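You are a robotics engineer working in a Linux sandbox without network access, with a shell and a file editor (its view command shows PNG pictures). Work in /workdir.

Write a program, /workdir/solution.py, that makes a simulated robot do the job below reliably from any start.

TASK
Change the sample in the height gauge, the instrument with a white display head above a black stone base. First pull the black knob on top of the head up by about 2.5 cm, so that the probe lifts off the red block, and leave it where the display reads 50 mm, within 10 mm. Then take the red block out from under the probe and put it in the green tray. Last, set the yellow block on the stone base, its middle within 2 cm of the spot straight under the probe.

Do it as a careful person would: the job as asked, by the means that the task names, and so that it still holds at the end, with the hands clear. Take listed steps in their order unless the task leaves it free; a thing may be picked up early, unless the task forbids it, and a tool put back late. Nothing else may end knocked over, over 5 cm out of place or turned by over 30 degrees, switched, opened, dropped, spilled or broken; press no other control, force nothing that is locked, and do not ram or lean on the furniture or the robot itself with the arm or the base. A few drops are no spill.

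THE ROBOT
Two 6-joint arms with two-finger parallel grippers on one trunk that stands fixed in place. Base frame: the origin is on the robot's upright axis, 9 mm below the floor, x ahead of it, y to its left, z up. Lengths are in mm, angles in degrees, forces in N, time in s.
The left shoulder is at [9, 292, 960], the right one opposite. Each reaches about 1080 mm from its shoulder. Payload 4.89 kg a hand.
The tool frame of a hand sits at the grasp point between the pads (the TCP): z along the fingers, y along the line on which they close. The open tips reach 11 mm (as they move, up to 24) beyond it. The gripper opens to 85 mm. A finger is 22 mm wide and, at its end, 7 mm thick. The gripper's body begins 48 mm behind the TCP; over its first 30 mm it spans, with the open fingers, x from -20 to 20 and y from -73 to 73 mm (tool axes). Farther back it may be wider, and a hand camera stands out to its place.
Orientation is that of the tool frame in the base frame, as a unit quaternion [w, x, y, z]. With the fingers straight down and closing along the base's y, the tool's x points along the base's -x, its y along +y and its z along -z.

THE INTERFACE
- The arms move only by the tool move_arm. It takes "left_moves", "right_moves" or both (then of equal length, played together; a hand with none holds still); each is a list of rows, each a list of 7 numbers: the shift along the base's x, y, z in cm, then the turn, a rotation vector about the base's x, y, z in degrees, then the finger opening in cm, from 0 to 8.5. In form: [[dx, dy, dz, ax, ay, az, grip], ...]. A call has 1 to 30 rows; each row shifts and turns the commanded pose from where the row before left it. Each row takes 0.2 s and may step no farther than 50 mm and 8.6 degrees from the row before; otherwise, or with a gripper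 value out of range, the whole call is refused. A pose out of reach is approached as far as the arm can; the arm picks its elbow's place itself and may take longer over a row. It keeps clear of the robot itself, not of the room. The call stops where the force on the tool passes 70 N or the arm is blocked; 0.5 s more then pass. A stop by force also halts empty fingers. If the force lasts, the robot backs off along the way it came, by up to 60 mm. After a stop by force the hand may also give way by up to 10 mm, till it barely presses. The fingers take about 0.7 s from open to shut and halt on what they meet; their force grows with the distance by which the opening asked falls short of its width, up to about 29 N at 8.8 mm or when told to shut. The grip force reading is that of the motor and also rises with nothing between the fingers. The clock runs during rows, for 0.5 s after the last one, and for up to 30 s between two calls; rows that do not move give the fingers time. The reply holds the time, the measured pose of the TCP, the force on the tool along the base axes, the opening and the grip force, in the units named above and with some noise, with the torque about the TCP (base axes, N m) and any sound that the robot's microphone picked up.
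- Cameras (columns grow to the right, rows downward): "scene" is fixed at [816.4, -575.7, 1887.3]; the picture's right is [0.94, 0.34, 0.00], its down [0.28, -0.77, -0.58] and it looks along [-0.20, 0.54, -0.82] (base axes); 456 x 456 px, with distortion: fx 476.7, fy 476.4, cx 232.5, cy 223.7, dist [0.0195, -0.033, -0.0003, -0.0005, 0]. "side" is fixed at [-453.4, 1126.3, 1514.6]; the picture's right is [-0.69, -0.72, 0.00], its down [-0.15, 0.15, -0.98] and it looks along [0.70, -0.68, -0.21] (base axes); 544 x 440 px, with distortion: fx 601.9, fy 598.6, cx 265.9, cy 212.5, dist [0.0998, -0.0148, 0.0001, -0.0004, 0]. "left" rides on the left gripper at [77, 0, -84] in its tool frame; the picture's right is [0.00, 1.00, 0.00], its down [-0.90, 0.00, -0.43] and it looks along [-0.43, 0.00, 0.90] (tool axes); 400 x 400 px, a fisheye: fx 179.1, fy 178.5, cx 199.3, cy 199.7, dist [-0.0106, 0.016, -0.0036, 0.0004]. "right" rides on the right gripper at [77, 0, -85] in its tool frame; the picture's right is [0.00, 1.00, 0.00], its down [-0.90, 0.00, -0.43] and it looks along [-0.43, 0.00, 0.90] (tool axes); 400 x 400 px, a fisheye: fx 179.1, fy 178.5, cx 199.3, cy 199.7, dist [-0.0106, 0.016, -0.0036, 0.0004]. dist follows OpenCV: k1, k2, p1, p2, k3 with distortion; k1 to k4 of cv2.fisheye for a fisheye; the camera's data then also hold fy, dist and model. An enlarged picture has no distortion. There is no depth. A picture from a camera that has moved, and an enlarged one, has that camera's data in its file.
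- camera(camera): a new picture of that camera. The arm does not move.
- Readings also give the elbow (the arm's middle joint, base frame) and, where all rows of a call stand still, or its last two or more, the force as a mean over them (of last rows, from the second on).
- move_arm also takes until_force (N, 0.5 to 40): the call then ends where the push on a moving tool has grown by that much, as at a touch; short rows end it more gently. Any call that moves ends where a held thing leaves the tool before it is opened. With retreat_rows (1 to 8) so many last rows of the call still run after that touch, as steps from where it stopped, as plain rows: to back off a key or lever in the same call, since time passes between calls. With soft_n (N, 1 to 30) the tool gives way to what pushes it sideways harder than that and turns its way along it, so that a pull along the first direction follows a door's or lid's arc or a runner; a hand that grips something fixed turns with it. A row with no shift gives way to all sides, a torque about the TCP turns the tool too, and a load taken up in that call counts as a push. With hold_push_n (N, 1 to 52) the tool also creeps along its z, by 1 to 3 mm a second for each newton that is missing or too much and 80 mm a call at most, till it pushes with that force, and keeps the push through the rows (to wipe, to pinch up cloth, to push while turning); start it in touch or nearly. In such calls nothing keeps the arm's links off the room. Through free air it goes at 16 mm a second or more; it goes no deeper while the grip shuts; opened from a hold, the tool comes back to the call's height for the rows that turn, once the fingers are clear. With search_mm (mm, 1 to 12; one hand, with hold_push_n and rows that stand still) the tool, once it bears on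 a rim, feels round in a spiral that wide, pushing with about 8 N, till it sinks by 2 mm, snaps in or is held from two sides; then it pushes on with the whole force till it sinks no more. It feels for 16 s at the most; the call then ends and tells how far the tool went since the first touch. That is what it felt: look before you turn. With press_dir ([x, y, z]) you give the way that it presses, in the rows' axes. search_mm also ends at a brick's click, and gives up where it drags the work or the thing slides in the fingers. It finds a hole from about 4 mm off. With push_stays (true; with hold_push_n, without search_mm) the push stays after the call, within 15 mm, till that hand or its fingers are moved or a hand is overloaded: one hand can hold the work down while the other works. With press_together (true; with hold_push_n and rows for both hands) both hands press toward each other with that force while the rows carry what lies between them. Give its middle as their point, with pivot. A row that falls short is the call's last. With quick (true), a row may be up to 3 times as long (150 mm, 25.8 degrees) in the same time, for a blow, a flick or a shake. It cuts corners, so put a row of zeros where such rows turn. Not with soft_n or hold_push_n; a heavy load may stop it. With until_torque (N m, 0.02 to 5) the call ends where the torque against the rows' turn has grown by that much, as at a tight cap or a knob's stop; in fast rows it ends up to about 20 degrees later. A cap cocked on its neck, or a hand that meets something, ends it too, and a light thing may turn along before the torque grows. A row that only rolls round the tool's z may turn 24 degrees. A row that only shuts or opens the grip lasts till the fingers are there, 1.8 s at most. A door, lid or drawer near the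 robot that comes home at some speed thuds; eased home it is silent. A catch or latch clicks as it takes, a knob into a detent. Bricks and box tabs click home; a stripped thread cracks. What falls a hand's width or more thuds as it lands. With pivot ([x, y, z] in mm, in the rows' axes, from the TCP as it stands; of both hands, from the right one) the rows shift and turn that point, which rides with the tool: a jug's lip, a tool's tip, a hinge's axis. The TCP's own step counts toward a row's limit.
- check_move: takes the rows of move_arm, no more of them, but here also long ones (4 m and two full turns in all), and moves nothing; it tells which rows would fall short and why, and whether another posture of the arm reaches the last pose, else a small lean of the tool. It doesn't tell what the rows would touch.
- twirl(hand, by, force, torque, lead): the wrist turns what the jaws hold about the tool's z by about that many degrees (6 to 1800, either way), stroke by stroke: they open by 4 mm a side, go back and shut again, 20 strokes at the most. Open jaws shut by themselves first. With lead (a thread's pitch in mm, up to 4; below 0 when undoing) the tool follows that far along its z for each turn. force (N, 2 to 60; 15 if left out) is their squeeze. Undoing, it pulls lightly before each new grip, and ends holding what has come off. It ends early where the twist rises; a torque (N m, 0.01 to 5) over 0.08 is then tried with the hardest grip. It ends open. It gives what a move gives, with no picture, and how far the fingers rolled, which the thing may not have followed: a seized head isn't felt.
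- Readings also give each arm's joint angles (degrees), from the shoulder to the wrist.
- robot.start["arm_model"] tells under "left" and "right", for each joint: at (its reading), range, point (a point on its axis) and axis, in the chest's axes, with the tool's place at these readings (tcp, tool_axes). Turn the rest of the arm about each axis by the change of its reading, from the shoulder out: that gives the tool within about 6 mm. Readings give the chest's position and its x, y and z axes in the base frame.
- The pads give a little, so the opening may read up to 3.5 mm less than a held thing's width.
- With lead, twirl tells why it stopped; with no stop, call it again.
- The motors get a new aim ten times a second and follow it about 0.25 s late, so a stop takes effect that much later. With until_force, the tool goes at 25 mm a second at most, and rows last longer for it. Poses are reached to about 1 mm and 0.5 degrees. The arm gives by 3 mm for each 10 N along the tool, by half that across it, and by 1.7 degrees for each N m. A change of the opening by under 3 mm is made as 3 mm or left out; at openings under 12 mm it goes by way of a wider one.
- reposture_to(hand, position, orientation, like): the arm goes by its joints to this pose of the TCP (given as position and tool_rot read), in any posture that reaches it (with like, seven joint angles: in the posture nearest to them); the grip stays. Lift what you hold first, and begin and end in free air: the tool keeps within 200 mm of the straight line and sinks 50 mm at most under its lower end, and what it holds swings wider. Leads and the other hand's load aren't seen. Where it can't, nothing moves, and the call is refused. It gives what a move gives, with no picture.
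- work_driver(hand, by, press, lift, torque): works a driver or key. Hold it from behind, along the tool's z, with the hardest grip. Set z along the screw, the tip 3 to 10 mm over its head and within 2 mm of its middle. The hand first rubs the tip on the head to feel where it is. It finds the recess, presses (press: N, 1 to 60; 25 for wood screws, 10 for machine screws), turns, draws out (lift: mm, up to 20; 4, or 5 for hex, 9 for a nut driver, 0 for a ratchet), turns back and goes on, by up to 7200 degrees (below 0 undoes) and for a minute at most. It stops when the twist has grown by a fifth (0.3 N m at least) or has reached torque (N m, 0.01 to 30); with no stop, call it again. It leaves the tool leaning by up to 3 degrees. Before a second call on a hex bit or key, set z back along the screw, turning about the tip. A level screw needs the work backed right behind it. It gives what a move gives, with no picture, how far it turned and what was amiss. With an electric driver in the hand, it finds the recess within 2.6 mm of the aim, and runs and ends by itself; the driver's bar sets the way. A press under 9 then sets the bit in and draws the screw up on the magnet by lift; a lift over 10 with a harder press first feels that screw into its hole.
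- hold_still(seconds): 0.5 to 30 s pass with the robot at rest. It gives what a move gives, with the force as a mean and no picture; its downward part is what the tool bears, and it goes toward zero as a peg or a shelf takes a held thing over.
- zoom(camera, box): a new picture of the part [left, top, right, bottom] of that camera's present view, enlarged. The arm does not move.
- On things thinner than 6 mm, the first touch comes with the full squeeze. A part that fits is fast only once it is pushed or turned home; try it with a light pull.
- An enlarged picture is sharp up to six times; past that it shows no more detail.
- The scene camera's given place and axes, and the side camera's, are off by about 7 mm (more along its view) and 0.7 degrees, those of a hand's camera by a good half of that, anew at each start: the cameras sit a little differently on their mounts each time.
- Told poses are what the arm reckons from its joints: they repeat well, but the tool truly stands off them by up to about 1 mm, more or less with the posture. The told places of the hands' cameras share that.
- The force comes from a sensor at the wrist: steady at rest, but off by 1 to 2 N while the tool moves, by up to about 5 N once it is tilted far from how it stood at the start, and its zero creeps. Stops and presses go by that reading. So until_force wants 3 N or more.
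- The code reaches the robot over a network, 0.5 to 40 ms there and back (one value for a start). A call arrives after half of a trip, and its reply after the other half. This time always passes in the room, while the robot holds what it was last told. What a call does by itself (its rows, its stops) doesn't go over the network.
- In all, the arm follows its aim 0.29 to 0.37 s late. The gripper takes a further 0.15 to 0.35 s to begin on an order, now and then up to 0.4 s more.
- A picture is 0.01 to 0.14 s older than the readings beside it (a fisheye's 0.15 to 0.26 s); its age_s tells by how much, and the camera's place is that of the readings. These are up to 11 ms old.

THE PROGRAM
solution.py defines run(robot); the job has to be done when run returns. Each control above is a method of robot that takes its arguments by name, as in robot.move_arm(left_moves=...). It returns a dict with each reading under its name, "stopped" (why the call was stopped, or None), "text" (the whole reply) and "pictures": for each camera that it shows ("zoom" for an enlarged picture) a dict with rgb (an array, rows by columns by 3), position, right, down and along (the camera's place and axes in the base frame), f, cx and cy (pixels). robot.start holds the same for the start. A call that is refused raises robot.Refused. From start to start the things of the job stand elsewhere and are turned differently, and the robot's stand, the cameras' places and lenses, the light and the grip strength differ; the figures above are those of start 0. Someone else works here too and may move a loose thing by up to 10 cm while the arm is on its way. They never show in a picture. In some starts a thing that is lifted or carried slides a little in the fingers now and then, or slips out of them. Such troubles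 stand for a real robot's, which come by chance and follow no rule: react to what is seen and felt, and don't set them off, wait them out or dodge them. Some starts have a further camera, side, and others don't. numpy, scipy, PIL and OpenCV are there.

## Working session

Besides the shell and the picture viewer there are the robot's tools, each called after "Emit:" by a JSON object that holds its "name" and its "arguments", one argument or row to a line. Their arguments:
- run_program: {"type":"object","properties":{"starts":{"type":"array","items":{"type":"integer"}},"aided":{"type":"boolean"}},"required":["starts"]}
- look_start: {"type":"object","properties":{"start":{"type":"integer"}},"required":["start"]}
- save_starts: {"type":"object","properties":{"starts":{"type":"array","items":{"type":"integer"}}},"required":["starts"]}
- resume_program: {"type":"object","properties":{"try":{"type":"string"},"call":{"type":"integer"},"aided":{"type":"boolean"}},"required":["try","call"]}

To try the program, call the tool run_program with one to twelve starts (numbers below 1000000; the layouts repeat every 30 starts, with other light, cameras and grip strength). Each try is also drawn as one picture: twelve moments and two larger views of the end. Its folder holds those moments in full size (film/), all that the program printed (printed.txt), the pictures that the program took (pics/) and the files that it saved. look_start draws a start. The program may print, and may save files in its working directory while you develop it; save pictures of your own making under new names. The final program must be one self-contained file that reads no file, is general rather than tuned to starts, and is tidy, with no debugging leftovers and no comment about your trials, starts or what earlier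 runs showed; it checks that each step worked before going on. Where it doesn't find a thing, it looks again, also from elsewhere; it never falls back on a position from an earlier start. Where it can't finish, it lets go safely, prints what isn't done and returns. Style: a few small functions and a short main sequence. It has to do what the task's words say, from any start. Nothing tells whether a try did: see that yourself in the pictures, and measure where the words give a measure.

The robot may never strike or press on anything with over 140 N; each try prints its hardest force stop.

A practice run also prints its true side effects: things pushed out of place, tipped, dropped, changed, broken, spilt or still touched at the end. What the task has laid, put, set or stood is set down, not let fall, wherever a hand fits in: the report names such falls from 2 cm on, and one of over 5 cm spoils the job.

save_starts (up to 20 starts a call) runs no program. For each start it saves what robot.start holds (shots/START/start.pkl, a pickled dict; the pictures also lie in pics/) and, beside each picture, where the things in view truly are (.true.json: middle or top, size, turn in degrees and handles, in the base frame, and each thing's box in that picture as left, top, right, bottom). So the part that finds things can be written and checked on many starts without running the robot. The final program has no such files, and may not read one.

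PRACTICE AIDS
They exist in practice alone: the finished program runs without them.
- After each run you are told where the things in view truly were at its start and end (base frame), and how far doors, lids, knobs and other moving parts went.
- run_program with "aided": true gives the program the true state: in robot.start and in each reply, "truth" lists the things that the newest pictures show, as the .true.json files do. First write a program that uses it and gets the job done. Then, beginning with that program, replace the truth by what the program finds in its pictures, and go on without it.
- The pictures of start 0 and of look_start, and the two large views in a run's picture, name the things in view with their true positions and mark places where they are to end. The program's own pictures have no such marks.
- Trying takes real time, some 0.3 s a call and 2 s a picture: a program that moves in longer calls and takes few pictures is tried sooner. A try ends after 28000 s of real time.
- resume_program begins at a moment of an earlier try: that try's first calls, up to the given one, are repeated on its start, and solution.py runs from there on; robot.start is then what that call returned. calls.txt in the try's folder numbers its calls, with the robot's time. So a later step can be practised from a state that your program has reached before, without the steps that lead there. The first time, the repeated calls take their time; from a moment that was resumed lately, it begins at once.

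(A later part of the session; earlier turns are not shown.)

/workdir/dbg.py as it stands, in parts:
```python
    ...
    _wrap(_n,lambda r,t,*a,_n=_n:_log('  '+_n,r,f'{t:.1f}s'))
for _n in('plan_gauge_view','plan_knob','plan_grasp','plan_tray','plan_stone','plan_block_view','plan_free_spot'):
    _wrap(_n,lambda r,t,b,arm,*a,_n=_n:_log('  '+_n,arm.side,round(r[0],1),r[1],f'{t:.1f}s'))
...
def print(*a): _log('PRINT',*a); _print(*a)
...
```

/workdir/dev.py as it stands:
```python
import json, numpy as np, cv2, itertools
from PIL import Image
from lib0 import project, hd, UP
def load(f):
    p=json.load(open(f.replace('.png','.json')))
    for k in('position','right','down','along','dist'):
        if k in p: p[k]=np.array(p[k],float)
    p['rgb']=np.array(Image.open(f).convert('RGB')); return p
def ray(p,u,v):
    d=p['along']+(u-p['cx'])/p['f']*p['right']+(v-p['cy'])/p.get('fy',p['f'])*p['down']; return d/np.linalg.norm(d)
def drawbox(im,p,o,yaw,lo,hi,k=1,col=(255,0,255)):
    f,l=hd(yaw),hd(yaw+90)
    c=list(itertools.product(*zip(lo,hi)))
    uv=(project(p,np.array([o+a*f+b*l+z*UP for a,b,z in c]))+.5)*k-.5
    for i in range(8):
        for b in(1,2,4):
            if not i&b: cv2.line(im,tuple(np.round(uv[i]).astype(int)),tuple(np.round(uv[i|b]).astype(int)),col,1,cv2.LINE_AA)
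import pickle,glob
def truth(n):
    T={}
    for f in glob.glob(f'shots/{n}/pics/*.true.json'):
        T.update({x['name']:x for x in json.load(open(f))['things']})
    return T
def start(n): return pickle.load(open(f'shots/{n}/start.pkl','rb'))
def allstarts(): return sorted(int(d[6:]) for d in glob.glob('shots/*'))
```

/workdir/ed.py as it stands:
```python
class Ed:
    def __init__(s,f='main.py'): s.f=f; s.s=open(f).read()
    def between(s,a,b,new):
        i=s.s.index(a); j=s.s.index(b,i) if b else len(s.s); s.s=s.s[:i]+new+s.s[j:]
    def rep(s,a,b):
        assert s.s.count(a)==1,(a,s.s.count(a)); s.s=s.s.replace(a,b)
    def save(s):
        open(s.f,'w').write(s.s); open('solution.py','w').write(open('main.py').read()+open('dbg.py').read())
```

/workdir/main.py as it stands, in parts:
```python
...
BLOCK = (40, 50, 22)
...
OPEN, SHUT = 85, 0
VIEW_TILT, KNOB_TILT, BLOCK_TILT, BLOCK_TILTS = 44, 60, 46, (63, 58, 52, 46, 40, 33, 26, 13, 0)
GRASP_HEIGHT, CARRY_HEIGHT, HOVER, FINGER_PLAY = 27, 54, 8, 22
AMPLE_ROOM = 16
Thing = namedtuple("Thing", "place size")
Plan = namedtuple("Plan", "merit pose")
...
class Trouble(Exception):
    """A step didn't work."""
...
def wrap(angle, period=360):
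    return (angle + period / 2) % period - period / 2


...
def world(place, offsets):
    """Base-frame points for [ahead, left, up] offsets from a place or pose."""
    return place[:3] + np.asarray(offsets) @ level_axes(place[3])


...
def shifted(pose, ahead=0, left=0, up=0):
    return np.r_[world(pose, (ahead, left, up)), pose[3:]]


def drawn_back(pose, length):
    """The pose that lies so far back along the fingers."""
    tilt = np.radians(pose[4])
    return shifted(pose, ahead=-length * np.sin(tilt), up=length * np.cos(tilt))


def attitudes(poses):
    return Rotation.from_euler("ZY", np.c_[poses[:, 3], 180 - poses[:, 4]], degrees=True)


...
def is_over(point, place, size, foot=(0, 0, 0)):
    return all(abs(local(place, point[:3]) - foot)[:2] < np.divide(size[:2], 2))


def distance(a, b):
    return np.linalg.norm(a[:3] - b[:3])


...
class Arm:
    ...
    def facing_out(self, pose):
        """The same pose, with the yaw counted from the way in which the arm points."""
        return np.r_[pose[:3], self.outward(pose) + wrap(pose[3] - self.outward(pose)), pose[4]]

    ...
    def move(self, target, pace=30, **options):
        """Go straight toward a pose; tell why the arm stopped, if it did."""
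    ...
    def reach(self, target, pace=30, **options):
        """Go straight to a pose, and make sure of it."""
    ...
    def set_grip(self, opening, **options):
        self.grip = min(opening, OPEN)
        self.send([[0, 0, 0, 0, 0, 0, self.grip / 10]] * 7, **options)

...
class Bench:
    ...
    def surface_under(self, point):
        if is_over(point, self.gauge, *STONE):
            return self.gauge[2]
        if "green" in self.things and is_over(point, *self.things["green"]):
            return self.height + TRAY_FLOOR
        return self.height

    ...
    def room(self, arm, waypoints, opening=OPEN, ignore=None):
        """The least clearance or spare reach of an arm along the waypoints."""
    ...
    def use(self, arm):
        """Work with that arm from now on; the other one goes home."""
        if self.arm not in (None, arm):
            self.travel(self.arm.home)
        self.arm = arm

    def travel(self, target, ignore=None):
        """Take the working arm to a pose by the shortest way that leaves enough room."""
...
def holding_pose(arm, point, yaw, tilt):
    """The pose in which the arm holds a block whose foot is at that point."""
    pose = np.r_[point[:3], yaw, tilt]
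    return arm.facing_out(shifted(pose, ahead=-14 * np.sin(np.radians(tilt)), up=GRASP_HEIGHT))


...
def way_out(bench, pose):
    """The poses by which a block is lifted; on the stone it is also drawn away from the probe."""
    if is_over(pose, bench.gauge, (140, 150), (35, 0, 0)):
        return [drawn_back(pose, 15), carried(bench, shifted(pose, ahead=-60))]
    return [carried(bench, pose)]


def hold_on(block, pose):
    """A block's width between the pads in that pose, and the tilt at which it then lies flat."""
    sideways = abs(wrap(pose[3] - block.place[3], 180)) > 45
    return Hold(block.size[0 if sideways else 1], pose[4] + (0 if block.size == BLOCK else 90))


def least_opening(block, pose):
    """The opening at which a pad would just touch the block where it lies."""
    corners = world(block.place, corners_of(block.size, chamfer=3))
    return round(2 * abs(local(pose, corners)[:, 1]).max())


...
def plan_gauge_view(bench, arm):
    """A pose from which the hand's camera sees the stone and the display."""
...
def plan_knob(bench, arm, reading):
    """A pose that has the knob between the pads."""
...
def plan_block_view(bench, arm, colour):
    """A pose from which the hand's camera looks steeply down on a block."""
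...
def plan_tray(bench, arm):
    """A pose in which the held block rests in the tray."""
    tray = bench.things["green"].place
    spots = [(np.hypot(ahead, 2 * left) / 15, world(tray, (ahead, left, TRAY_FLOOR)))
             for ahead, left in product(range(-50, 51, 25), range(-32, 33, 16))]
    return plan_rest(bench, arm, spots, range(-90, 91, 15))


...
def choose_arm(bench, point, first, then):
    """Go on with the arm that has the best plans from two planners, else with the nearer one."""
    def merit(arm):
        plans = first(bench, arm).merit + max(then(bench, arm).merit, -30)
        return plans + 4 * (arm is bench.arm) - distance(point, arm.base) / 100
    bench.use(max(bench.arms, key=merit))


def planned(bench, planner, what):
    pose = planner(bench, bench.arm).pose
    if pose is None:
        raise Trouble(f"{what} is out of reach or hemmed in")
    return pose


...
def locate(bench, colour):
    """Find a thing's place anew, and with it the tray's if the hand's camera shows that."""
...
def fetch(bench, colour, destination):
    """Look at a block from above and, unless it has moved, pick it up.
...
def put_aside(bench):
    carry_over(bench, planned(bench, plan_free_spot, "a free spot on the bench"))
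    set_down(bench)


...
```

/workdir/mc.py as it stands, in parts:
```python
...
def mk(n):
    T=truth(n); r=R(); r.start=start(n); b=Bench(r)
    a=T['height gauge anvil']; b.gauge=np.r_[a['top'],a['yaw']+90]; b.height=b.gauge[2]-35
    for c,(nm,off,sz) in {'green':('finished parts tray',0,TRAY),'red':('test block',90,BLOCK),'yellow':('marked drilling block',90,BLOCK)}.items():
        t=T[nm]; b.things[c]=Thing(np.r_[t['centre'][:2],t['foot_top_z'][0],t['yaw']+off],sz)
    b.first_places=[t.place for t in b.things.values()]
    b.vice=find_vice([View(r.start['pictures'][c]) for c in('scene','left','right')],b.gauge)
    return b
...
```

Emit:
{"name": "resume_program", "arguments": {
  "try": "012_start15",
  "call": 69,
  "aided": true
}}

```text
start 15: the program ran to its end; ended at 119 s after 20 calls; force stops 0; side effects: none; picture: runs/017_start15/film.png
truly, at the start (base frame, mm): height gauge probe middle [870.0, 129.0, 1054.0], slid to 46.4 (shut 0.0, open 70.0); test block middle [870.0, 129.0, 887.0], turned -94.0 degrees; finished parts tray middle [1065.0, -282.0, 861.0], turned -152.0 degrees; marked drilling block middle [734.0, -71.0, 852.0], turned 172.0 degrees; height gauge anvil top [870.0, 129.0, 876.0], turned -94.0 degrees
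truly, at the end (base frame, mm): height gauge probe middle [873.0, 132.0, 1079.0], slid to 21.7 (shut 0.0, open 70.0); test block middle [921.0, 161.0, 887.0], turned -97.0 degrees; finished parts tray middle [1065.0, -282.0, 861.0], turned -152.0 degrees; marked drilling block middle [734.0, -71.0, 852.0], turned 172.0 degrees; height gauge anvil top [873.0, 132.0, 876.0], turned -96.0 degrees; height gauge middle [893.0, 130.0, 978.0], turned -96.0 degrees; height gauge zero button middle [845.0, 134.0, 1037.0], slid to -0.0 (shut 0.0, open 3.0); test bar middle [809.0, 375.0, 844.0], turned -14.0 degrees; test bars drawer middle [879.0, 153.0, 703.0], slid to 0.0 (shut 0.0, open 340.0); bend tester ram middle [935.0, 509.0, 1009.0], slid to -0.0 (shut 0.0, open 50.0); bend tester lever middle [919.0, 448.0, 1217.0], turned to -0.0 degrees (shut 0.0, open 70.0)
truly, parts that move: height gauge probe slides from 0 (shut) to 70 (open) mm: 46.4 at the start, 21.6 to 46.4 on the way, 21.7 at the end; height gauge zero button slides from 0 (shut) to 3 (open) mm: -0 at the start, -0 to -0 on the way, -0 at the end; test bars drawer slides from 0 (shut) to 340 (open) mm: 0 at the start, 0 to 0 on the way, 0 at the end; bend tester ram slides from 0 (shut) to 50 (open) mm: -0 at the start, -0 to -0 on the way, -0 at the end; bend tester lever turns from 0 (shut) to 70 (open) degrees: -0 at the start, -0 to -0 on the way, -0 at the end
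-6.517501073963798
-8.327650420469649
```

```bash
cd /workdir && grep -v "spot green\|camera" runs/017_start15/log.txt | cut -c1-150 | head -90
```

```text
#1 t=90.5 right 4r  [810.6, 135.0, 962.5] F [-0.7, 0.8, 0.6] o 72.3 elb 51.1  
#2 t=93.6 right 7r  [810.5, 135.1, 962.7] F [-0.6, 0.7, 0.8] o 0.0 elb 51.0  
#4 t=95.1 right 3r  [831.4, 176.2, 929.1] F [-1.2, 0.9, 0.5] o 0.0 elb 43.3  
#5 t=98.4 right 3r {'until_force': 6} [888.2, 172.3, 928.1] F [-0.8, 1.0, 0.6] o 0.0 elb 24.8 stopped in row 3 (right hand): the force on the tool cha
   ~ test [920.0, 160.0, 887.0] -97.0 [876.0, 898.0]
#6 t=99.9 right 19r {'until_force': 3} [888.8, 171.9, 927.4] F [-1.6, 0.8, 0.1] o 0.0 elb 24.8 stopped in row 5 (right hand): the force on the tool ch
#7 t=100.8 right 1r  [888.7, 171.9, 927.7] F [-1.6, 0.7, 0.5] o 0.0 elb 24.8  
#8 t=102.5 right 5r  [881.2, 171.8, 927.3] F [-0.6, 0.9, 0.6] o 0.0 elb 28.3  
#9 t=104.0 right 4r  [872.8, 172.8, 927.4] F [-0.9, 0.8, 1.0] o 0.0 elb 31.7  
#10 t=105.8 right 5r  [864.5, 173.6, 927.5] F [-0.7, 0.7, 0.7] o 0.0 elb 34.2  
#11 t=106.7 right 1r  [844.5, 174.2, 939.6] F [-1.1, 0.7, 0.4] o 0.0 elb 40.1  
#13 t=107.7 right 1r  [833.8, 176.1, 928.8] F [-0.8, 0.9, 0.8] o 0.0 elb 42.8  
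#14 t=110.9 right 3r {'until_force': 6} [888.5, 172.6, 927.9] F [-1.1, 1.2, 0.7] o 0.0 elb 24.5 stopped in row 3 (right hand): the force on the tool c
   ~ test [921.0, 161.0, 887.0] -97.0 [876.0, 898.0]
#15 t=112.4 right 20r {'until_force': 3} [889.5, 172.2, 927.3] F [-1.1, 0.9, 0.6] o 0.0 elb 24.2 stopped in row 5 (right hand): the force on the tool 
#16 t=113.5 right 2r  [889.5, 172.1, 926.1] F [-1.0, 1.0, 0.8] o 0.0 elb 24.0  
#17 t=115.0 right 4r  [881.8, 173.1, 926.9] F [-0.7, 0.8, 0.6] o 0.0 elb 27.1  
#18 t=116.6 right 4r  [873.9, 173.5, 926.6] F [-0.6, 1.0, 0.7] o 0.0 elb 30.5  
#19 t=118.1 right 4r  [865.7, 173.8, 926.2] F [-0.7, 0.6, 0.7] o 0.0 elb 33.4  
#20 t=119.0 right 1r  [846.0, 174.6, 938.5] F [-1.0, 1.1, 0.7] o 0.0 elb 39.6  
```

```bash
cd /workdir && python3 mkres.py 015_start15 right "
    arm=bench.arm; arm.reach(drawn_back(arm.pose,30)); arm.set_grip(0)
    t=np.radians(50); G=bench.gauge
    for push in (2.5,5):
        bench.scene(); c=_T['test block']['centre']; 
        pose=shifted(np.r_[c[:2],G[2]+22,G[3]+75,50],4-(24*np.sin(t)-11*np.cos(t)),0,24*np.cos(t)+11*np.sin(t))
        _print(bench.room(arm,[shifted(pose,-70,0,8),shifted(pose,up=5),pose],0,'red'))
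        bench.travel(shifted(pose,-70,0,8),'red'); arm.move(shifted(pose,up=5),until_force=6)
        arm.move(shifted(pose,up=-6),pace=1,until_force=3)
        arm.move(shifted(arm.pose,up=-push/5),pace=1)
        arm.move(shifted(arm.pose,ahead=-8,up=-push/5),pace=2)
        arm.move(shifted(arm.pose,ahead=-8,up=-push/5),pace=2)
        arm.move(shifted(arm.pose,-20,0,12))
"
```

```text
(no output)
```

Emit:
{"name": "resume_program", "arguments": {
  "try": "015_start15",
  "call": 67,
  "aided": true
}}

```text
start 15: the program ran to its end; ended at 119 s after 18 calls; force stops 0; side effects: none; picture: runs/018_start15/film.png
truly, at the start (base frame, mm): height gauge probe middle [870.0, 129.0, 1054.0], slid to 46.4 (shut 0.0, open 70.0); test block middle [870.0, 129.0, 887.0], turned -94.0 degrees; finished parts tray middle [1065.0, -282.0, 861.0], turned -152.0 degrees; marked drilling block middle [734.0, -71.0, 852.0], turned 172.0 degrees; height gauge anvil top [870.0, 129.0, 876.0], turned -94.0 degrees
truly, at the end (base frame, mm): height gauge probe middle [870.0, 129.0, 1080.0], slid to 21.0 (shut 0.0, open 70.0); test block middle [871.0, 61.0, 887.0], turned -93.0 degrees; finished parts tray middle [1065.0, -282.0, 861.0], turned -152.0 degrees; marked drilling block middle [734.0, -71.0, 852.0], turned 172.0 degrees; height gauge anvil top [870.0, 129.0, 876.0], turned -94.0 degrees; height gauge middle [890.0, 128.0, 978.0], turned -94.0 degrees; height gauge zero button middle [842.0, 131.0, 1037.0], slid to -0.0 (shut 0.0, open 3.0); test bars drawer middle [879.0, 153.0, 703.0], slid to 0.0 (shut 0.0, open 340.0); test bar middle [809.0, 375.0, 844.0], turned -14.0 degrees
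truly, parts that move: height gauge probe slides from 0 (shut) to 70 (open) mm: 46.4 at the start, 20.7 to 46.5 on the way, 21 at the end; height gauge zero button slides from 0 (shut) to 3 (open) mm: -0 at the start, -0 to -0 on the way, -0 at the end; bend tester lever turns from 0 (shut) to 70 (open) degrees: -0 at the start, -0 to -0 on the way, -0 at the end; bend tester ram slides from 0 (shut) to 50 (open) mm: -0 at the start, -0 to -0 on the way, -0 at the end; test bars drawer slides from 0 (shut) to 340 (open) mm: 0 at the start, 0 to 0 on the way, 0 at the end
17.52437724151408
32.209537427599344
```

```bash
cd /workdir && grep -v "spot green\|camera" runs/018_start15/log.txt | cut -c1-150 | head -90
```

```text
#1 t=87.5 right 2r  [783.8, 136.8, 977.3] F [-1.0, 0.9, 0.5] o 71.9 elb 58.2  
#2 t=90.6 right 7r  [783.7, 136.9, 977.5] F [-0.7, 0.6, 0.4] o 0.0 elb 58.2  
#4 t=94.6 right 16r  [858.5, 26.5, 929.2] F [-0.2, 1.4, -0.4] o 0.0 elb 64.0  
#5 t=98.1 right 3r {'until_force': 6} [881.3, 93.0, 926.2] F [-0.4, 1.0, -0.6] o 0.0 elb 49.9  
#6 t=100.7 right 11r {'until_force': 3} [882.1, 93.2, 921.9] F [0.2, 1.4, 0.6] o 0.0 elb 49.7 stopped in row 10 (right hand): the force on the tool ch
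   ~ test [884.0, 100.0, 886.0] -93.0 [875.0, 897.0]
#7 t=101.6 right 1r  [882.0, 93.2, 921.8] F [0.1, 1.5, 2.0] o 0.0 elb 49.8  
#8 t=103.4 right 5r  [879.6, 85.4, 921.3] F [0.0, 2.5, 2.2] o 0.0 elb 51.6  
   ~ test [882.0, 93.0, 887.0] -93.0 [876.0, 898.0]
#9 t=105.1 right 5r  [877.4, 78.5, 921.6] F [0.1, 3.2, 4.7] o 0.0 elb 53.3  
   ~ test [880.0, 86.0, 886.0] -93.0 [875.0, 897.0]
#10 t=106.0 right 1r  [870.3, 59.2, 931.8] F [-0.1, 1.1, -0.7] o 0.0 elb 57.2  
   ~ test [878.0, 81.0, 887.0] -93.0 [876.0, 898.0]
#12 t=107.2 right 2r  [853.5, 7.7, 929.8] F [-0.3, 1.3, -0.6] o 0.0 elb 67.4  
#13 t=110.7 right 3r {'until_force': 6} [875.4, 73.8, 927.1] F [-0.5, 0.6, -0.2] o 0.0 elb 54.3  
#14 t=113.2 right 12r {'until_force': 3} [875.4, 73.8, 921.5] F [0.2, 1.2, 0.9] o 0.0 elb 54.5 stopped in row 10 (right hand): the force on the tool c
   ~ test [878.0, 81.0, 886.0] -93.0 [875.0, 897.0]
#15 t=114.3 right 2r  [875.3, 73.8, 921.4] F [0.1, 1.2, 2.7] o 0.0 elb 54.5  
#16 t=116.1 right 5r  [872.7, 67.6, 921.6] F [0.5, 3.0, 3.4] o 0.0 elb 56.1  
   ~ test [875.0, 75.0, 887.0] -93.0 [876.0, 898.0]
#17 t=117.8 right 5r  [870.3, 60.3, 921.6] F [0.8, 3.5, 6.3] o 0.0 elb 57.3  
   ~ test [873.0, 67.0, 886.0] -93.0 [875.0, 897.0]
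#18 t=118.7 right 1r  [863.7, 40.2, 930.2] F [-0.2, 1.1, -1.0] o 0.0 elb 61.1  
   ~ test [871.0, 61.0, 887.0] -93.0 [876.0, 898.0]
```

```bash
cd /workdir && cat > mc3.py <<'E'
from mc import *
def one(n):
    b=mk(n); t=b.things['red']; out=[]
    for xy in eval(sys.argv[1]):
        pl=np.r_[world(b.gauge,(*xy,0)),t.place[3]]; blk=b.things['red']=Thing(pl,BLOCK); row=[]
        for op in (0,85):
            best=(-99,)
            for arm,yaw,tilt,side,aside in product(b.arms,range(-90,91,15),(40,50,60,68,75),(1,-1) if op else (0,),(0,-8,8)):
                T=np.radians(tilt); L=11 if op else 24
                pose=arm.facing_out(shifted(np.r_[pl[:2],pl[2]+22,b.gauge[3]+yaw,tilt],-8-(L*np.sin(T)-11*np.cos(T)),side*46+aside,L*np.cos(T)+11*np.sin(T)))
                best=max(best,(b.room(arm,[shifted(pose,-40,0,6),shifted(pose,up=6),pose,shifted(pose,-40)],op,'red'),arm.side[0],yaw,tilt,side*46+aside))
            row.append('%3d%s y%3d t%2d a%3d'%best)
        out.append(' / '.join(row))
    return f'{n:2d} '+' | '.join(out)
if __name__=='__main__':
    for o in Pool(2).map(one,[0,2,3,6,8,12,15,16,19,21,27,28,29,18]): print(o)
E
time OMP_NUM_THREADS=1 python3 mc3.py "[(47,37),(35,35),(48,10)]"
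```

```text
 0  28l y-30 t60 a  8 /  23l y-15 t60 a 54 |  29l y-30 t60 a  8 /  22l y-15 t60 a 54 |  12r y 75 t60 a  0 /  13r y 90 t60 a 54
 2  -1l y 75 t60 a  0 /   0l y 90 t68 a 54 |   0l y 60 t40 a  0 /   8l y  0 t68 a-46 |  12l y 75 t60 a  0 /  12l y 60 t60 a-54
 3  26l y-30 t60 a  8 /  22l y-15 t60 a 54 |  29r y-30 t60 a  8 /  22r y-15 t60 a 54 |  14r y 90 t68 a  8 /  18r y 90 t60 a-38
 6  12r y-15 t60 a  8 /  14r y-15 t68 a 54 |  19l y-30 t60 a -8 /  17l y-45 t60 a-54 |  12r y 75 t60 a  0 /  15r y 90 t60 a-38
 8   0r y 15 t40 a  8 /   5r y 75 t60 a-54 |   1r y 90 t68 a  0 /  14r y-15 t68 a-54 |  12r y 75 t60 a  0 /  18r y 90 t60 a-38
12  17l y-30 t60 a -8 /  11r y  0 t50 a 54 |  24l y-30 t60 a  0 /  21l y-15 t60 a 54 |  14r y 75 t68 a  0 /  16r y 75 t60 a-46
15  28l y-30 t60 a  8 /  26l y-30 t60 a 46 |  29l y-30 t60 a  8 /  29l y-30 t60 a 54 |  16l y-45 t60 a  8 /  14r y 90 t68 a 54
16  28r y-30 t60 a  8 /  23r y-15 t60 a 54 |  29r y-30 t60 a  8 /  22r y-15 t60 a 54 |  14r y 75 t68 a  0 /  14r y 90 t68 a 54
19  12l y-15 t60 a  8 /   9r y-15 t68 a 38 |  19l y-15 t60 a  8 /  17l y-45 t60 a-54 |   9r y 60 t60 a -8 /  12r y 60 t60 a-54
21  18r y-30 t68 a  8 /  16r y-15 t60 a 46 |  19r y-30 t60 a -8 /  22r y-15 t60 a 54 |  11r y 90 t60 a  8 /  16r y 90 t60 a-38
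27  24r y-30 t60 a  8 /  23r y-15 t60 a 54 |  29r y-30 t60 a  8 /  22r y-15 t60 a 54 |  14r y 75 t68 a  0 /  18r y 90 t60 a-38
28  20r y-30 t60 a  0 /  23r y-15 t60 a 54 |  25r y-30 t60 a  8 /  22r y-15 t60 a 54 |  14r y 90 t68 a  8 /  18r y 90 t60 a-38
29  18r y-30 t68 a  8 /  23r y-15 t60 a 54 |  24r y-30 t60 a  0 /  22r y-15 t60 a 54 |  14r y 75 t68 a  0 /  18r y 90 t60 a-38
18  28r y-30 t60 a  8 /  28r y-30 t60 a 46 |  29r y-30 t60 a  8 /  29r y-30 t50 a 54 |  16r y-45 t60 a  8 /  12r y 75 t68 a 46
real	0m28.724s
user	0m50.765s
sys	0m0.266s
```

```bash
cd /workdir && python3 - <<'E'
from ed import Ed
e=Ed()
e.between('def plan_block_view','def plan_rest','''def plan_block_view(bench, arm, colour):
    """A pose from which the hand's camera looks steeply down on a block, past the probe."""
    place = bench.things[colour].place
    approach = best_plan(plan_grasp(bench, arm, colour), plan_drag(bench, arm, colour)).pose
    yaw = arm.outward(place) if approach is None else approach[3]

    def option(turn, ahead, up):
        pose = arm.facing_out(np.r_[place[:3], yaw + turn, VIEW_TILT])
        hidden = is_over(bench.gauge, pose, (100, 70), (-65, 0, 0))
        return ((abs(turn) + abs(up - 150 + ahead) - ahead) / 20 + 10 * hidden,
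                shifted(pose, ahead, 0, up))
    options = starmap(option, product(range(-60, 61, 20), range(-180, 21, 50), (130, 180, 230)))
    return choose(arm, options, lambda pose: bench.room(arm, [pose]) / 2)


def plan_grasp(bench, arm, colour):
    """A pose that has a block between the pads, askew if room is tight."""
    block = bench.things[colour]

    def option(turn, skew, tilt):
        pose = holding_pose(arm, block.place, block.place[3] + turn + skew, tilt)
        twist = abs(pose[3] - arm.outward(pose)) + 2 * abs(wrap(pose[3] - bench.gauge[3]))
        return (twist / 60 + abs(skew) / 2 + min(abs(BLOCK_TILT - tilt), 24) / 2,
                shifted(pose, ahead=abs(skew) / 5))

    def room_at(pose):
        opening = least_opening(block, pose) + FINGER_PLAY
        return min(bench.room(arm, [drawn_back(pose, 60), pose], opening, colour),
                   bench.room(arm, [pose, *way_out(bench, pose)], hold_on(block, pose).width, colour))
    turns = range(0, 360, 90 if block.size == BLOCK else 180)
    return choose(arm, starmap(option, product(turns, range(-30, 31, 10), BLOCK_TILTS)), room_at)


def plan_drag(bench, arm, colour):
    """A pose in which one of the open fingers bears on a block, to draw it toward the hand."""
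    place, size = bench.things[colour]

    def option(yaw, tilt, short, aside, finger):
        pose = shifted(np.r_[place[:3], yaw, tilt], -short, aside, size[2])
        pose[:3] -= attitudes(pose[None])[0].apply(np.multiply(FINGERTIP, (1, finger, 1)))
        awkwardness = 22 + (short + abs(aside) + abs(tilt - 55)) / 3 + abs(yaw - outward) / 40
        return awkwardness, pose
    outward = arm.outward(place)
    yaws = [yaw for yaw in outward + np.arange(-90, 91, 10)
            if bench.surface_under(shifted(np.r_[place[:3], yaw], -DRAG - 15)) > place[2] - 2]
    options = starmap(option, product(yaws, (45, 55, 62, 69), (4, 11), (0, -9, 9), (1, -1)))
    return choose(arm, options, lambda pose: bench.room(
        arm, [shifted(pose, -60, 0, 15), shifted(pose, up=HOVER), pose, shifted(pose, -DRAG)], OPEN, colour))


''')
e.rep('''            plan = Plan(10 * np.log2(room / AMPLE_ROOM) - cost, pose)
            best = max(best, plan, key=lambda plan: plan.merit)
''','''            best = best_plan(best, Plan(10 * np.log2(room / AMPLE_ROOM) - cost, pose))
''')
e.rep('def choose(arm','''def best_plan(*plans):
    return max(plans, key=lambda plan: plan.merit)


def choose(arm''')
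e.rep('OPEN, SHUT = 85, 0','OPEN, SHUT, FINGERTIP = 85, 0, (11, 46, 11)')
e.rep('GRASP_HEIGHT, CARRY_HEIGHT, HOVER, FINGER_PLAY = 27, 54, 8, 22','GRASP_HEIGHT, CARRY_HEIGHT, HOVER, DRAG, FINGER_PLAY = 27, 54, 8, 40, 22')
e.rep('(63, 58, 52, 46, 40, 33, 26, 13, 0)','(58, 52, 46, 40, 33, 26, 13, 0)')
e.rep('BLOCK_TILTS[2:]','BLOCK_TILTS')
e.between('def choose_arm','# ---------------------------------------------------------------- looking','''def choose_arm(bench, point, merit_of):
    """Go on with the arm of the greater merit, else with the present or the nearer one."""
    bench.use(max(bench.arms, key=lambda arm: (
        merit_of(arm) + 4 * (arm is bench.arm) - distance(point, arm.base) / 100)))


def feasible(plan, what):
    if plan.pose is None:
        raise Trouble(f"{what} is out of reach or hemmed in")
    return plan.pose


''')
e.rep('choose_arm(bench, bench.gauge, plan_gauge_view, partial(plan_knob, reading=BLOCK[2]))','''choose_arm(bench, bench.gauge,
               lambda arm: plan_gauge_view(bench, arm).merit + plan_knob(bench, arm, BLOCK[2]).merit)''')
e.between('def fetch','    hold, width = hold_on','''def fetch(bench, colour, plan_destination):
    """Look at a block from above and, unless it has moved, pick it up.

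    Hemmed in, it is only drawn out. Held in a way that doesn't suit its destination, it is
    put aside for a better grasp.
    """
    def merit_of(arm):
        onward = max(plan_destination(bench, arm).merit, -20)
        return max(plan_grasp(bench, arm, colour).merit + onward, plan_drag(bench, arm, colour).merit - 10)

    expected, name = bench.things[colour].place, f"the {colour} block"
    choose_arm(bench, expected, merit_of)
    bench.travel(feasible(plan_block_view(bench, bench.arm, colour), name))
    if distance(locate(bench, colour), expected) > 15:
        return
    grasp, drag = plan_grasp(bench, bench.arm, colour), plan_drag(bench, bench.arm, colour)
    if drag.merit > grasp.merit:
        draw_out(bench, drag.pose)
    else:
        pick_up(bench, colour, feasible(grasp, name))
        if plan_destination(bench, bench.arm).pose is None:
            put_aside(bench)


def draw_out(bench, pose):
    """Press lightly on a block with a fingertip, and slide it toward the hand."""
    arm, viewpoint = bench.arm, bench.arm.pose
    arm.set_grip(OPEN)
    bench.travel(shifted(pose, -60, 0, 15))
    if (not arm.move(shifted(pose, up=HOVER), until_force=5)
            and arm.move(shifted(pose, up=-6), pace=1, until_force=3)):
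        arm.move(shifted(arm.pose, up=-1.5))
        arm.move(shifted(arm.pose, -DRAG, 0, -0.5), pace=3)
    else:
        arm.hindered_at.append(pose)
    arm.reach(drawn_back(arm.pose, 60), pace=12)
    bench.travel(viewpoint)


def pick_up(bench, colour, pose):
    """Grasp a block and lift it, clear of the probe."""
    arm, block = bench.arm, bench.things[colour]
''')
import re
e.s=re.sub(r'planned\(bench, (plan_\w+), ',r'feasible(\1(bench, bench.arm), ',e.s)
e.rep('planned(bench, partial(plan_knob, reading=reading), ','feasible(plan_knob(bench, bench.arm, reading), ')
e.rep('from functools import lru_cache, partial','from functools import lru_cache')
e.save()
print([l for l in e.s.split('\n') if 'planned' in l or 'partial' in l])
E
sed -i "s/'plan_block_view','plan_free_spot'/'plan_block_view','plan_free_spot','plan_drag'/" dbg.py
cat > mc2.py <<'E'
from mc import *
def one(n):
    b=mk(n); t=b.things['red']; out=[]; ow={a.side:max(plan_tray(b,a).merit,-20) for a in b.arms}
    for xy in eval(sys.argv[1]):
        pl=np.r_[world(b.gauge,(*xy,0)),t.place[3]]; s=''
        for k in range(4):
            b.things['red']=Thing(pl,BLOCK)
            g,d,arm=max([(plan_grasp(b,arm,'red'),plan_drag(b,arm,'red'),arm) for arm in b.arms],key=lambda p:max(p[0].merit+ow[p[2].side],p[1].merit-10))
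            p=best_plan(g,d)
            if p.pose is None: s+='NONE'; break
            s+=f"{'G' if p is g else 'd'}{arm.side[0]}{p.merit:.0f}/{wrap(p.pose[3]-b.gauge[3]):.0f}/{p.pose[4]:.0f} "
            if p is g: s+='*'*int(ow[arm.side]==-20); break
            pl=np.r_[shifted(np.r_[pl[:3],p.pose[3]],-DRAG)[:3],pl[3]]
        out.append(s.ljust(30))
    return f'{n:2d} '+'|'.join(out)
if __name__=='__main__':
    for o in Pool(2).map(one,range(30)): print(o)
E
time OMP_NUM_THREADS=1 python3 mc2.py "[(47,37),(35,35),(48,8),(14,30)]"
```

```text
[]
 0 dl-25/-19/55 Gr-15/-20/46     |dl-24/-19/55 Gr-6/0/46        |dr-30/83/62 Gr-6/90/46        |dl-23/-20/55 Gr-1/0/46        
 1 dl-24/-27/55 Gr-16/-10/52     |dl-24/-27/55 Gr-6/0/46        |dr-26/77/55 Gr-6/90/46        |dl-23/-18/55 Gr-1/0/46        
 2 dl-65/-3/69 dl-27/9/62 Gl-4/0/52 |dl-36/-3/69 Gl-19/10/58       |dl-30/66/55 Gl-6/90/46        |dl-27/-2/62 Gl-4/0/52         
 3 dr-25/-16/55 Gr-15/-20/46     |dl-23/-20/55 Gr-6/0/46        |dr-27/72/55 Gr-6/90/46        |dl-23/-21/55 Gr-1/0/46        
 4 dl-24/-20/55 Gl-14/-20/46 *   |dl-24/-21/55 Gr-6/0/46        |dr-26/72/55 Gr-6/90/46        |dl-23/-11/55 Gr-1/0/46        
 5 dl-23/-17/55 Gr-17/-10/58     |dl-24/-28/55 Gr-6/0/46        |dr-27/72/55 Gr-6/90/46        |dl-23/-18/55 Gr-1/0/46        
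 6 dr-32/-6/62 Gr-17/-10/58      |dl-29/-26/62 Gr-7/0/46        |dr-26/73/55 Gr-5/90/46        |dl-24/-16/55 Gr-2/0/46        
 7 dl-24/-20/55 Gl-14/-20/46     |dl-24/-20/55 Gl-5/0/46        |dr-30/78/62 Gr-12/80/52       |dl-24/-20/55 Gl-1/0/46        
 8 dr-42/80/62 Gr-20/0/58        |dr-34/-10/62 Gr-5/0/46        |dr-26/79/55 Gr-5/90/46        |dr-27/1/62 Gr-2/0/46          
 9 dl-23/-18/55 Gr-17/-10/58     |dl-24/-29/55 Gr-6/0/46        |dr-26/74/55 Gr-6/90/46        |dl-23/-20/55 Gr-1/0/46        
10 dl-23/-18/55 Gr-17/-10/58     |dl-24/-28/55 Gr-6/0/46        |dr-30/82/62 Gr-10/80/46       |dl-23/-19/55 Gr-1/0/46        
11 dl-26/-19/55 Gr-15/-20/46     |dl-24/-19/55 Gr-6/0/46        |dr-29/81/55 Gr-6/90/46        |dl-23/-20/55 Gr-1/0/46        
12 dl-28/-13/62 Gr-15/-20/46     |dl-27/-14/55 Gr-5/0/46        |dr-29/68/55 Gr-6/90/46        |dl-23/-25/55 Gr-1/0/46        
13 dl-24/-21/55 Gr-18/0/58       |dl-24/-21/55 Gr-6/0/46        |dl-35/-33/62 dl-23/-12/55 Gr-1/0/46 |dl-23/-12/55 Gr-1/0/46        
14 dr-25/-25/55 Gr-14/-20/46     |dr-25/-25/55 Gr-6/0/46        |dr-27/72/55 Gr-6/90/46        |dr-24/-15/55 Gr-1/0/46        
15 dl-24/-23/55 Gr-18/0/58       |dl-24/-23/55 Gr-6/0/46        |dr-29/67/62 Gr-6/90/46        |dl-23/-14/55 Gr-1/0/46        
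16 dr-27/-21/55 Gr-15/-20/46     |dr-25/-21/55 Gr-6/0/46        |dr-29/68/55 Gr-6/90/46        |dl-23/-22/55 Gr-1/0/46        
17 dl-24/-22/55 Gl-14/-20/46     |dl-24/-22/55 Gl-6/0/46        |dl-35/-33/62 dl-23/-13/55 Gl-1/0/46 |dl-23/-13/55 Gl-1/0/46        
18 dr-24/-25/55 Gr-14/-20/46     |dr-24/-25/55 Gr-6/0/46        |dr-36/72/69 Gr-7/90/46        |dr-24/-15/55 Gr-4/0/40        
19 dr-34/-12/69 Gr-17/-10/58     |dl-29/-32/62 Gr-7/0/46        |dr-26/77/55 Gr-5/90/46        |dl-24/-12/55 Gr-2/0/46        
20 dl-24/-24/55 Gl-14/-20/46     |dl-24/-24/55 Gl-6/0/46        |dl-33/-37/55 dl-24/-15/55 Gl-1/0/46 |dl-24/-15/55 Gl-1/0/46        
21 dr-28/-15/62 Gr-15/-20/46     |dl-29/-25/62 Gr-6/0/46        |dr-26/73/55 Gr-6/90/46        |dl-24/-25/55 Gr-2/0/46        
22 dl-24/-19/55 Gl-14/-20/46     |dl-24/-20/55 Gl-5/0/46        |dr-26/73/55 Gr-6/90/46        |dl-24/-20/55 Gl-1/0/46        
23 dr-24/-19/55 Gr-15/-20/46     |dr-25/-29/55 Gr-6/0/46        |dr-27/79/55 Gr-6/90/46        |dr-24/-18/55 Gr-1/0/46        
24 dl-26/-21/55 Gr-15/-20/46     |dl-23/-21/55 Gr-6/0/46        |dr-26/74/55 Gr-6/90/46        |dl-23/-22/55 Gr-1/0/46        
25 dl-23/-17/55 Gr-17/-10/58     |dl-24/-28/55 Gr-6/0/46        |dr-27/74/55 Gr-6/90/46        |dl-23/-18/55 Gr-1/0/46        
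26 dl-24/-20/55 Gr-17/-10/58     |dl-24/-20/55 Gr-6/0/46        |dr-26/73/55 Gr-5/90/46        |dl-24/-20/55 Gr-2/0/46        
27 dr-27/-22/62 Gr-15/-20/46     |dr-27/-22/55 Gr-6/0/46        |dr-26/76/55 Gr-6/90/46        |dr-25/-11/55 Gr-1/0/46        
28 dr-27/-19/62 Gr-15/-20/46     |dr-27/-18/55 Gr-6/0/46        |dr-27/80/55 Gr-6/90/46        |dr-25/-18/55 Gr-1/0/46        
29 dr-27/-18/62 Gr-15/-20/46     |dr-27/-18/62 Gr-6/0/46        |dr-27/70/55 Gr-6/90/46        |dl-24/-19/55 Gr-1/0/46        
real	2m13.309s
user	4m7.723s
sys	0m0.545s
```

```bash
cd /workdir && python3 mkres.py 012_start15 right
```

```text
(no output)
```

Emit:
{"name": "resume_program", "arguments": {
  "try": "012_start15",
  "call": 69,
  "aided": true
}}

```text
start 15: the program ran to its end; ended at 190 s after 50 calls; force stops 0; side effects: none; picture: runs/019_start15/film.png
truly, at the start (base frame, mm): height gauge probe middle [870.0, 129.0, 1054.0], slid to 46.4 (shut 0.0, open 70.0); test block middle [870.0, 129.0, 887.0], turned -94.0 degrees; finished parts tray middle [1065.0, -282.0, 861.0], turned -152.0 degrees; marked drilling block middle [734.0, -71.0, 852.0], turned 172.0 degrees; height gauge anvil top [870.0, 129.0, 876.0], turned -94.0 degrees
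truly, at the end (base frame, mm): height gauge probe middle [870.0, 129.0, 1079.0], slid to 21.8 (shut 0.0, open 70.0); test block middle [1078.0, -303.0, 856.0], turned -128.0 degrees; finished parts tray middle [1065.0, -282.0, 861.0], turned -152.0 degrees; marked drilling block middle [734.0, -71.0, 852.0], turned 172.0 degrees; height gauge anvil top [870.0, 129.0, 876.0], turned -94.0 degrees; bench vice jaw middle [762.0, -480.0, 922.0], slid to 0.0 (shut 0.0, open 45.0); height gauge middle [890.0, 128.0, 978.0], turned -94.0 degrees; nozzles drawer middle [827.0, -505.0, 703.0], slid to 0.0 (shut 0.0, open 340.0); height gauge zero button middle [842.0, 131.0, 1037.0], slid to -0.0 (shut 0.0, open 3.0)
truly, parts that move: height gauge probe slides from 0 (shut) to 70 (open) mm: 46.4 at the start, 21.6 to 46.4 on the way, 21.8 at the end; height gauge zero button slides from 0 (shut) to 3 (open) mm: -0 at the start, -0 to -0 on the way, -0 at the end; test bars drawer slides from 0 (shut) to 340 (open) mm: 0 at the start, 0 to 0 on the way, 0 at the end; bend tester ram slides from 0 (shut) to 50 (open) mm: -0 at the start, -0 to -0 on the way, -0 at the end; bend tester lever turns from 0 (shut) to 70 (open) degrees: -0 at the start, -0 to -0 on the way, -0 at the end; bend tester zero button slides from 0 (shut) to 3 (open) mm: -0 at the start, -0 to -0 on the way, -0 at the end; bench vice jaw slides from 0 (shut) to 45 (open) mm: 0 at the start, 0 to 0 on the way, 0 at the end; nozzles drawer slides from 0 (shut) to 340 (open) mm: 0 at the start, 0 to 0 on the way, 0 at the end
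```

```bash
cd /workdir && grep -v "spot green\|camera\|plan_tray\|plan_block_view" runs/019_start15/log.txt | awk '!s[substr($0,1,60)]++' | cut -c1-130 | head -70; python3 mkres.py 012_start17 left
```

```text
  spot red False 0.1s
  spot red True [906.2 151.8 876.   91.2] (40, 50, 22) ERR [-11.8  -8.2   0.  -82.8] 0.6s
  plan_grasp left -1000 None 0.4s
  plan_drag left -23.8 [928.9 192.3 913.3 -37.6  55. ] 0.0s
  plan_grasp right -1000 None 0.2s
  plan_drag right -29.6 [872.1 117.2 912.9 -26.   62. ] 0.5s
#4 t=98.7 right 22r  [347.5, -174.0, 1353.5] F [-0.3, 0.1, 0.3] o 72.3 elb 66.4  
#5 t=102.8 left 15r  [842.3, 201.0, 1105.2] F [2.2, 0.9, -2.0] o 85.1 elb 80.9  
  spot red True [921.  156.5 876.   -3.7] (40, 50, 22) ERR [ 3.  -3.5  0.   2.3] 0.5s
  spot red True [920.8 156.8 876.   -4.8] (40, 50, 22) ERR [ 2.8 -3.2  0.   1.2] 0.5s
  plan_grasp left -1000 None 0.3s
  plan_drag left -25.0 [935.7 200.8 913.3 -27.   55. ] 0.1s
  plan_drag right -42.4 [963.3 118.5 912.9  63.8  62. ] 0.9s
#10 t=111.1 left 3r  [849.3, 192.9, 1106.0] F [2.2, 1.7, -2.0] o 85.1 elb 81.0  
  spot red True [921.5 156.3 876.   -1.5] (40, 50, 22) ERR [ 3.5 -3.7  0.   4.5] 0.5s
  plan_drag left -25.3 [936.5 200.3 913.3 -27.   55. ] 0.1s
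#13 t=115.3 left 7r  [849.4, 193.1, 1106.3] F [2.0, 1.7, -2.1] o 85.1 elb 80.9  
#14 t=116.8 left 3r  [796.2, 210.2, 1042.7] F [2.4, 1.1, -1.9] o 85.1 elb 99.6  
#15 t=118.5 left 5r  [883.3, 227.5, 927.3] F [2.5, 1.0, -2.8] o 85.1 elb 89.9  
#16 t=121.7 left 3r {'until_force': 5} [936.6, 200.0, 921.7] F [2.4, 1.3, -3.0] o 85.1 elb 77.5  
#17 t=124.6 left 15r {'until_force': 3} [936.6, 200.2, 912.8] F [2.7, 0.6, -1.7] o 85.1 elb 77.5 stopped in row 12 (left hand): th
   ~ test [918.0, 160.0, 886.0] -96.0 [875.0, 897.0]
#18 t=125.5 left 1r  [936.6, 200.2, 912.7] F [2.9, 1.0, 1.3] o 85.1 elb 77.5  
#19 t=129.1 left 14r  [901.6, 217.7, 912.6] F [3.6, 0.8, 0.7] o 85.1 elb 85.9  
   ~ test [883.0, 177.0, 887.0] -96.0 [876.0, 898.0]
#20 t=131.1 left 6r  [857.8, 240.9, 944.9] F [2.8, 1.0, -3.0] o 85.1 elb 95.2  
   ~ test [880.0, 179.0, 887.0] -96.0 [876.0, 898.0]
#21 t=132.7 left 4r  [787.5, 241.5, 1024.9] F [2.3, 1.3, -3.3] o 85.1 elb 105.6  
#22 t=134.2 left 4r  [849.4, 192.8, 1106.1] F [1.9, 1.3, -2.4] o 85.1 elb 80.9  
  spot red True [882.3 177.  876.   -4.6] (40, 50, 22) ERR [ 2.3 -2.   0.   1.4] 0.9s
  plan_grasp left -13.9 [876.8 179.5 903.  -24.6  46. ] 0.1s
  plan_drag left -23.3 [862.9 134.8 913.3 -16.5  55. ] 0.0s
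  plan_grasp right -18.5 [870.5 177.9 903.   -4.6  58. ] 0.1s
  plan_drag right -24.1 [870.9 222.  913.3   6.   55. ] 0.0s
#25 t=141.5 left 16r  [354.0, 160.7, 1286.1] F [0.3, 0.4, -0.2] o 85.1 elb 79.8  
#26 t=144.7 right 11r  [644.1, 4.4, 1230.7] F [-0.7, -0.1, 0.5] o 72.3 elb 57.4  
#27 t=147.0 right 8r  [801.6, 183.5, 1105.4] F [-0.8, 1.1, 0.3] o 72.3 elb 27.1  
  spot red True [879.2 178.1 876.   -4. ] (40, 50, 22) ERR [-0.8 -0.9  0.   2. ] 0.7s
  plan_grasp right -14.8 [867.3 178.9 903.   -4.   58. ] 0.1s
  plan_drag right -24.1 [867.6 223.1 913.3   6.1  55. ] 0.0s
#30 t=151.1 right 7r  [801.9, 183.4, 1105.5] F [-1.1, 0.4, 0.7] o 72.3 elb 27.2  
#31 t=152.6 right 4r  [747.2, 182.5, 1015.2] F [-0.9, 1.0, 0.8] o 72.3 elb 58.6  
#32 t=154.2 right 4r  [816.6, 182.1, 934.9] F [-0.9, 1.0, 1.1] o 72.3 elb 45.9  
#33 t=157.3 right 3r {'until_force': 6} [866.6, 179.1, 902.2] F [-0.9, 1.0, 0.9] o 72.3 elb 32.2  
  seen_elsewhere False 0.1s
#36 t=161.1 right 7r  [866.6, 179.0, 902.3] F [-0.9, 0.9, 0.8] o 50.2 elb 32.2  
   ~ test [881.0, 177.0, 887.0] -95.0 [876.0, 898.0]
#37 t=162.3 right 2r  [855.1, 179.7, 911.0] F [-0.9, 1.1, 0.4] o 50.2 elb 36.1  
   ~ test [869.0, 178.0, 895.0] -95.0 [884.0, 906.0]
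#38 t=164.4 right 7r  [807.7, 183.5, 922.7] F [-1.0, 0.9, 0.4] o 50.2 elb 47.8  
   ~ test [822.0, 182.0, 907.0] -95.0 [895.0, 918.0]
#39 t=168.3 right 4r  [807.4, 113.6, 922.9] F [-0.6, 1.1, 0.3] o 50.2 elb 63.1  
   ~ test [821.0, 112.0, 907.0] -95.0 [896.0, 918.0]
#40 t=173.8 right 24r  [1064.0, -289.6, 924.5] F [-0.8, 1.0, 0.3] o 50.2 elb 19.1  
   ~ test [1074.0, -298.0, 907.0] -128.0 [894.0, 920.0]
#43 t=177.2 right 1r  [1067.3, -293.0, 924.6] F [-0.8, 1.1, 0.7] o 50.2 elb 16.2  
   ~ test [1077.0, -301.0, 907.0] -129.0 [894.0, 921.0]
#44 t=180.2 right 11r {'until_force': 6} [1067.6, -293.2, 883.4] F [-0.6, 0.9, 0.6] o 50.2 elb 17.5  
   ~ test [1077.0, -301.0, 866.0] -129.0 [853.0, 879.0]
#45 t=183.4 right 17r {'until_force': 4} [1067.6, -293.0, 875.0] F [-0.8, 1.0, 1.8] o 50.2 elb 17.7 stopped in row 13 (right hand)
   ~ test [1077.0, -301.0, 858.0] -129.0 [845.0, 871.0]
#46 t=185.9 right 7r  [1067.6, -293.0, 875.1] F [-0.7, 0.6, 0.9] o 72.9 elb 17.0  
   ~ test [1078.0, -303.0, 856.0] -128.0 [845.0, 867.0]
#47 t=187.8 right 6r  [1024.9, -259.5, 917.8] F [-0.8, 0.9, 0.3] o 72.9 elb 36.3  
#48 t=188.9 right 2r  [1024.7, -259.1, 977.5] F [-0.8, 0.9, 0.5] o 72.9 elb 33.7  
  spot red True [1078.9 -303.1  845.   -37.4] (40, 50, 22) ERR [ 0.9 -0.1  0.   0.6] 0.6s
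```

Emit:
{"name": "resume_program", "arguments": {
  "try": "012_start17",
  "call": 68,
  "aided": true
}}

```text
start 17: the program ran to its end; ended at 155 s after 39 calls; force stops 0; side effects: sample block is still touched; picture: runs/020_start17/film.png
truly, at the start (base frame, mm): height gauge probe middle [912.0, 213.0, 1070.0], slid to 46.4 (shut 0.0, open 70.0); test block middle [912.0, 213.0, 902.0], turned -89.0 degrees; finished parts tray middle [986.0, -101.0, 876.0], turned 167.0 degrees; marked drilling block middle [822.0, 2.0, 867.0], turned -151.0 degrees; height gauge anvil top [912.0, 213.0, 891.0], turned -89.0 degrees
truly, at the end (base frame, mm): height gauge probe middle [912.0, 213.0, 1096.0], slid to 20.7 (shut 0.0, open 70.0); test block middle [954.0, -96.0, 918.0], turned -107.0 degrees; finished parts tray middle [986.0, -101.0, 876.0], turned 167.0 degrees; marked drilling block middle [822.0, 2.0, 867.0], turned -151.0 degrees; height gauge anvil top [912.0, 213.0, 891.0], turned -89.0 degrees; bench vice jaw middle [859.0, -250.0, 937.0], slid to 0.0 (shut 0.0, open 45.0); nozzles drawer middle [927.0, -269.0, 719.0], slid to 0.0 (shut 0.0, open 340.0); bench vice handle middle [707.0, -253.0, 901.0], turned to 0.0 degrees (shut 0.0, open 360.0); height gauge middle [932.0, 213.0, 994.0], turned -89.0 degrees; height gauge zero button middle [884.0, 212.0, 1052.0], slid to -0.0 (shut 0.0, open 3.0)
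truly, parts that move: height gauge probe slides from 0 (shut) to 70 (open) mm: 46.4 at the start, 20.5 to 46.5 on the way, 20.7 at the end; height gauge zero button slides from 0 (shut) to 3 (open) mm: -0 at the start, -0 to -0 on the way, -0 at the end; test bars drawer slides from 0 (shut) to 340 (open) mm: 0 at the start, 0 to 0 on the way, 0 at the end; bend tester lever turns from 0 (shut) to 70 (open) degrees: -0 at the start, -0 to -0 on the way, -0 at the end; bend tester ram slides from 0 (shut) to 50 (open) mm: -0 at the start, -0 to -0 on the way, -0 at the end; bench vice jaw slides from 0 (shut) to 45 (open) mm: 0 at the start, 0 to 0 on the way, 0 at the end; nozzles drawer slides from 0 (shut) to 340 (open) mm: 0 at the start, 0 to 0 on the way, 0 at the end; bench vice handle turns from 0 (shut) to 360 (open) degrees: 0 at the start, 0 to 0 on the way, 0 at the end
Trying again: the left hand didn't get there: None
Trying again: the block slipped out of the fingers
```

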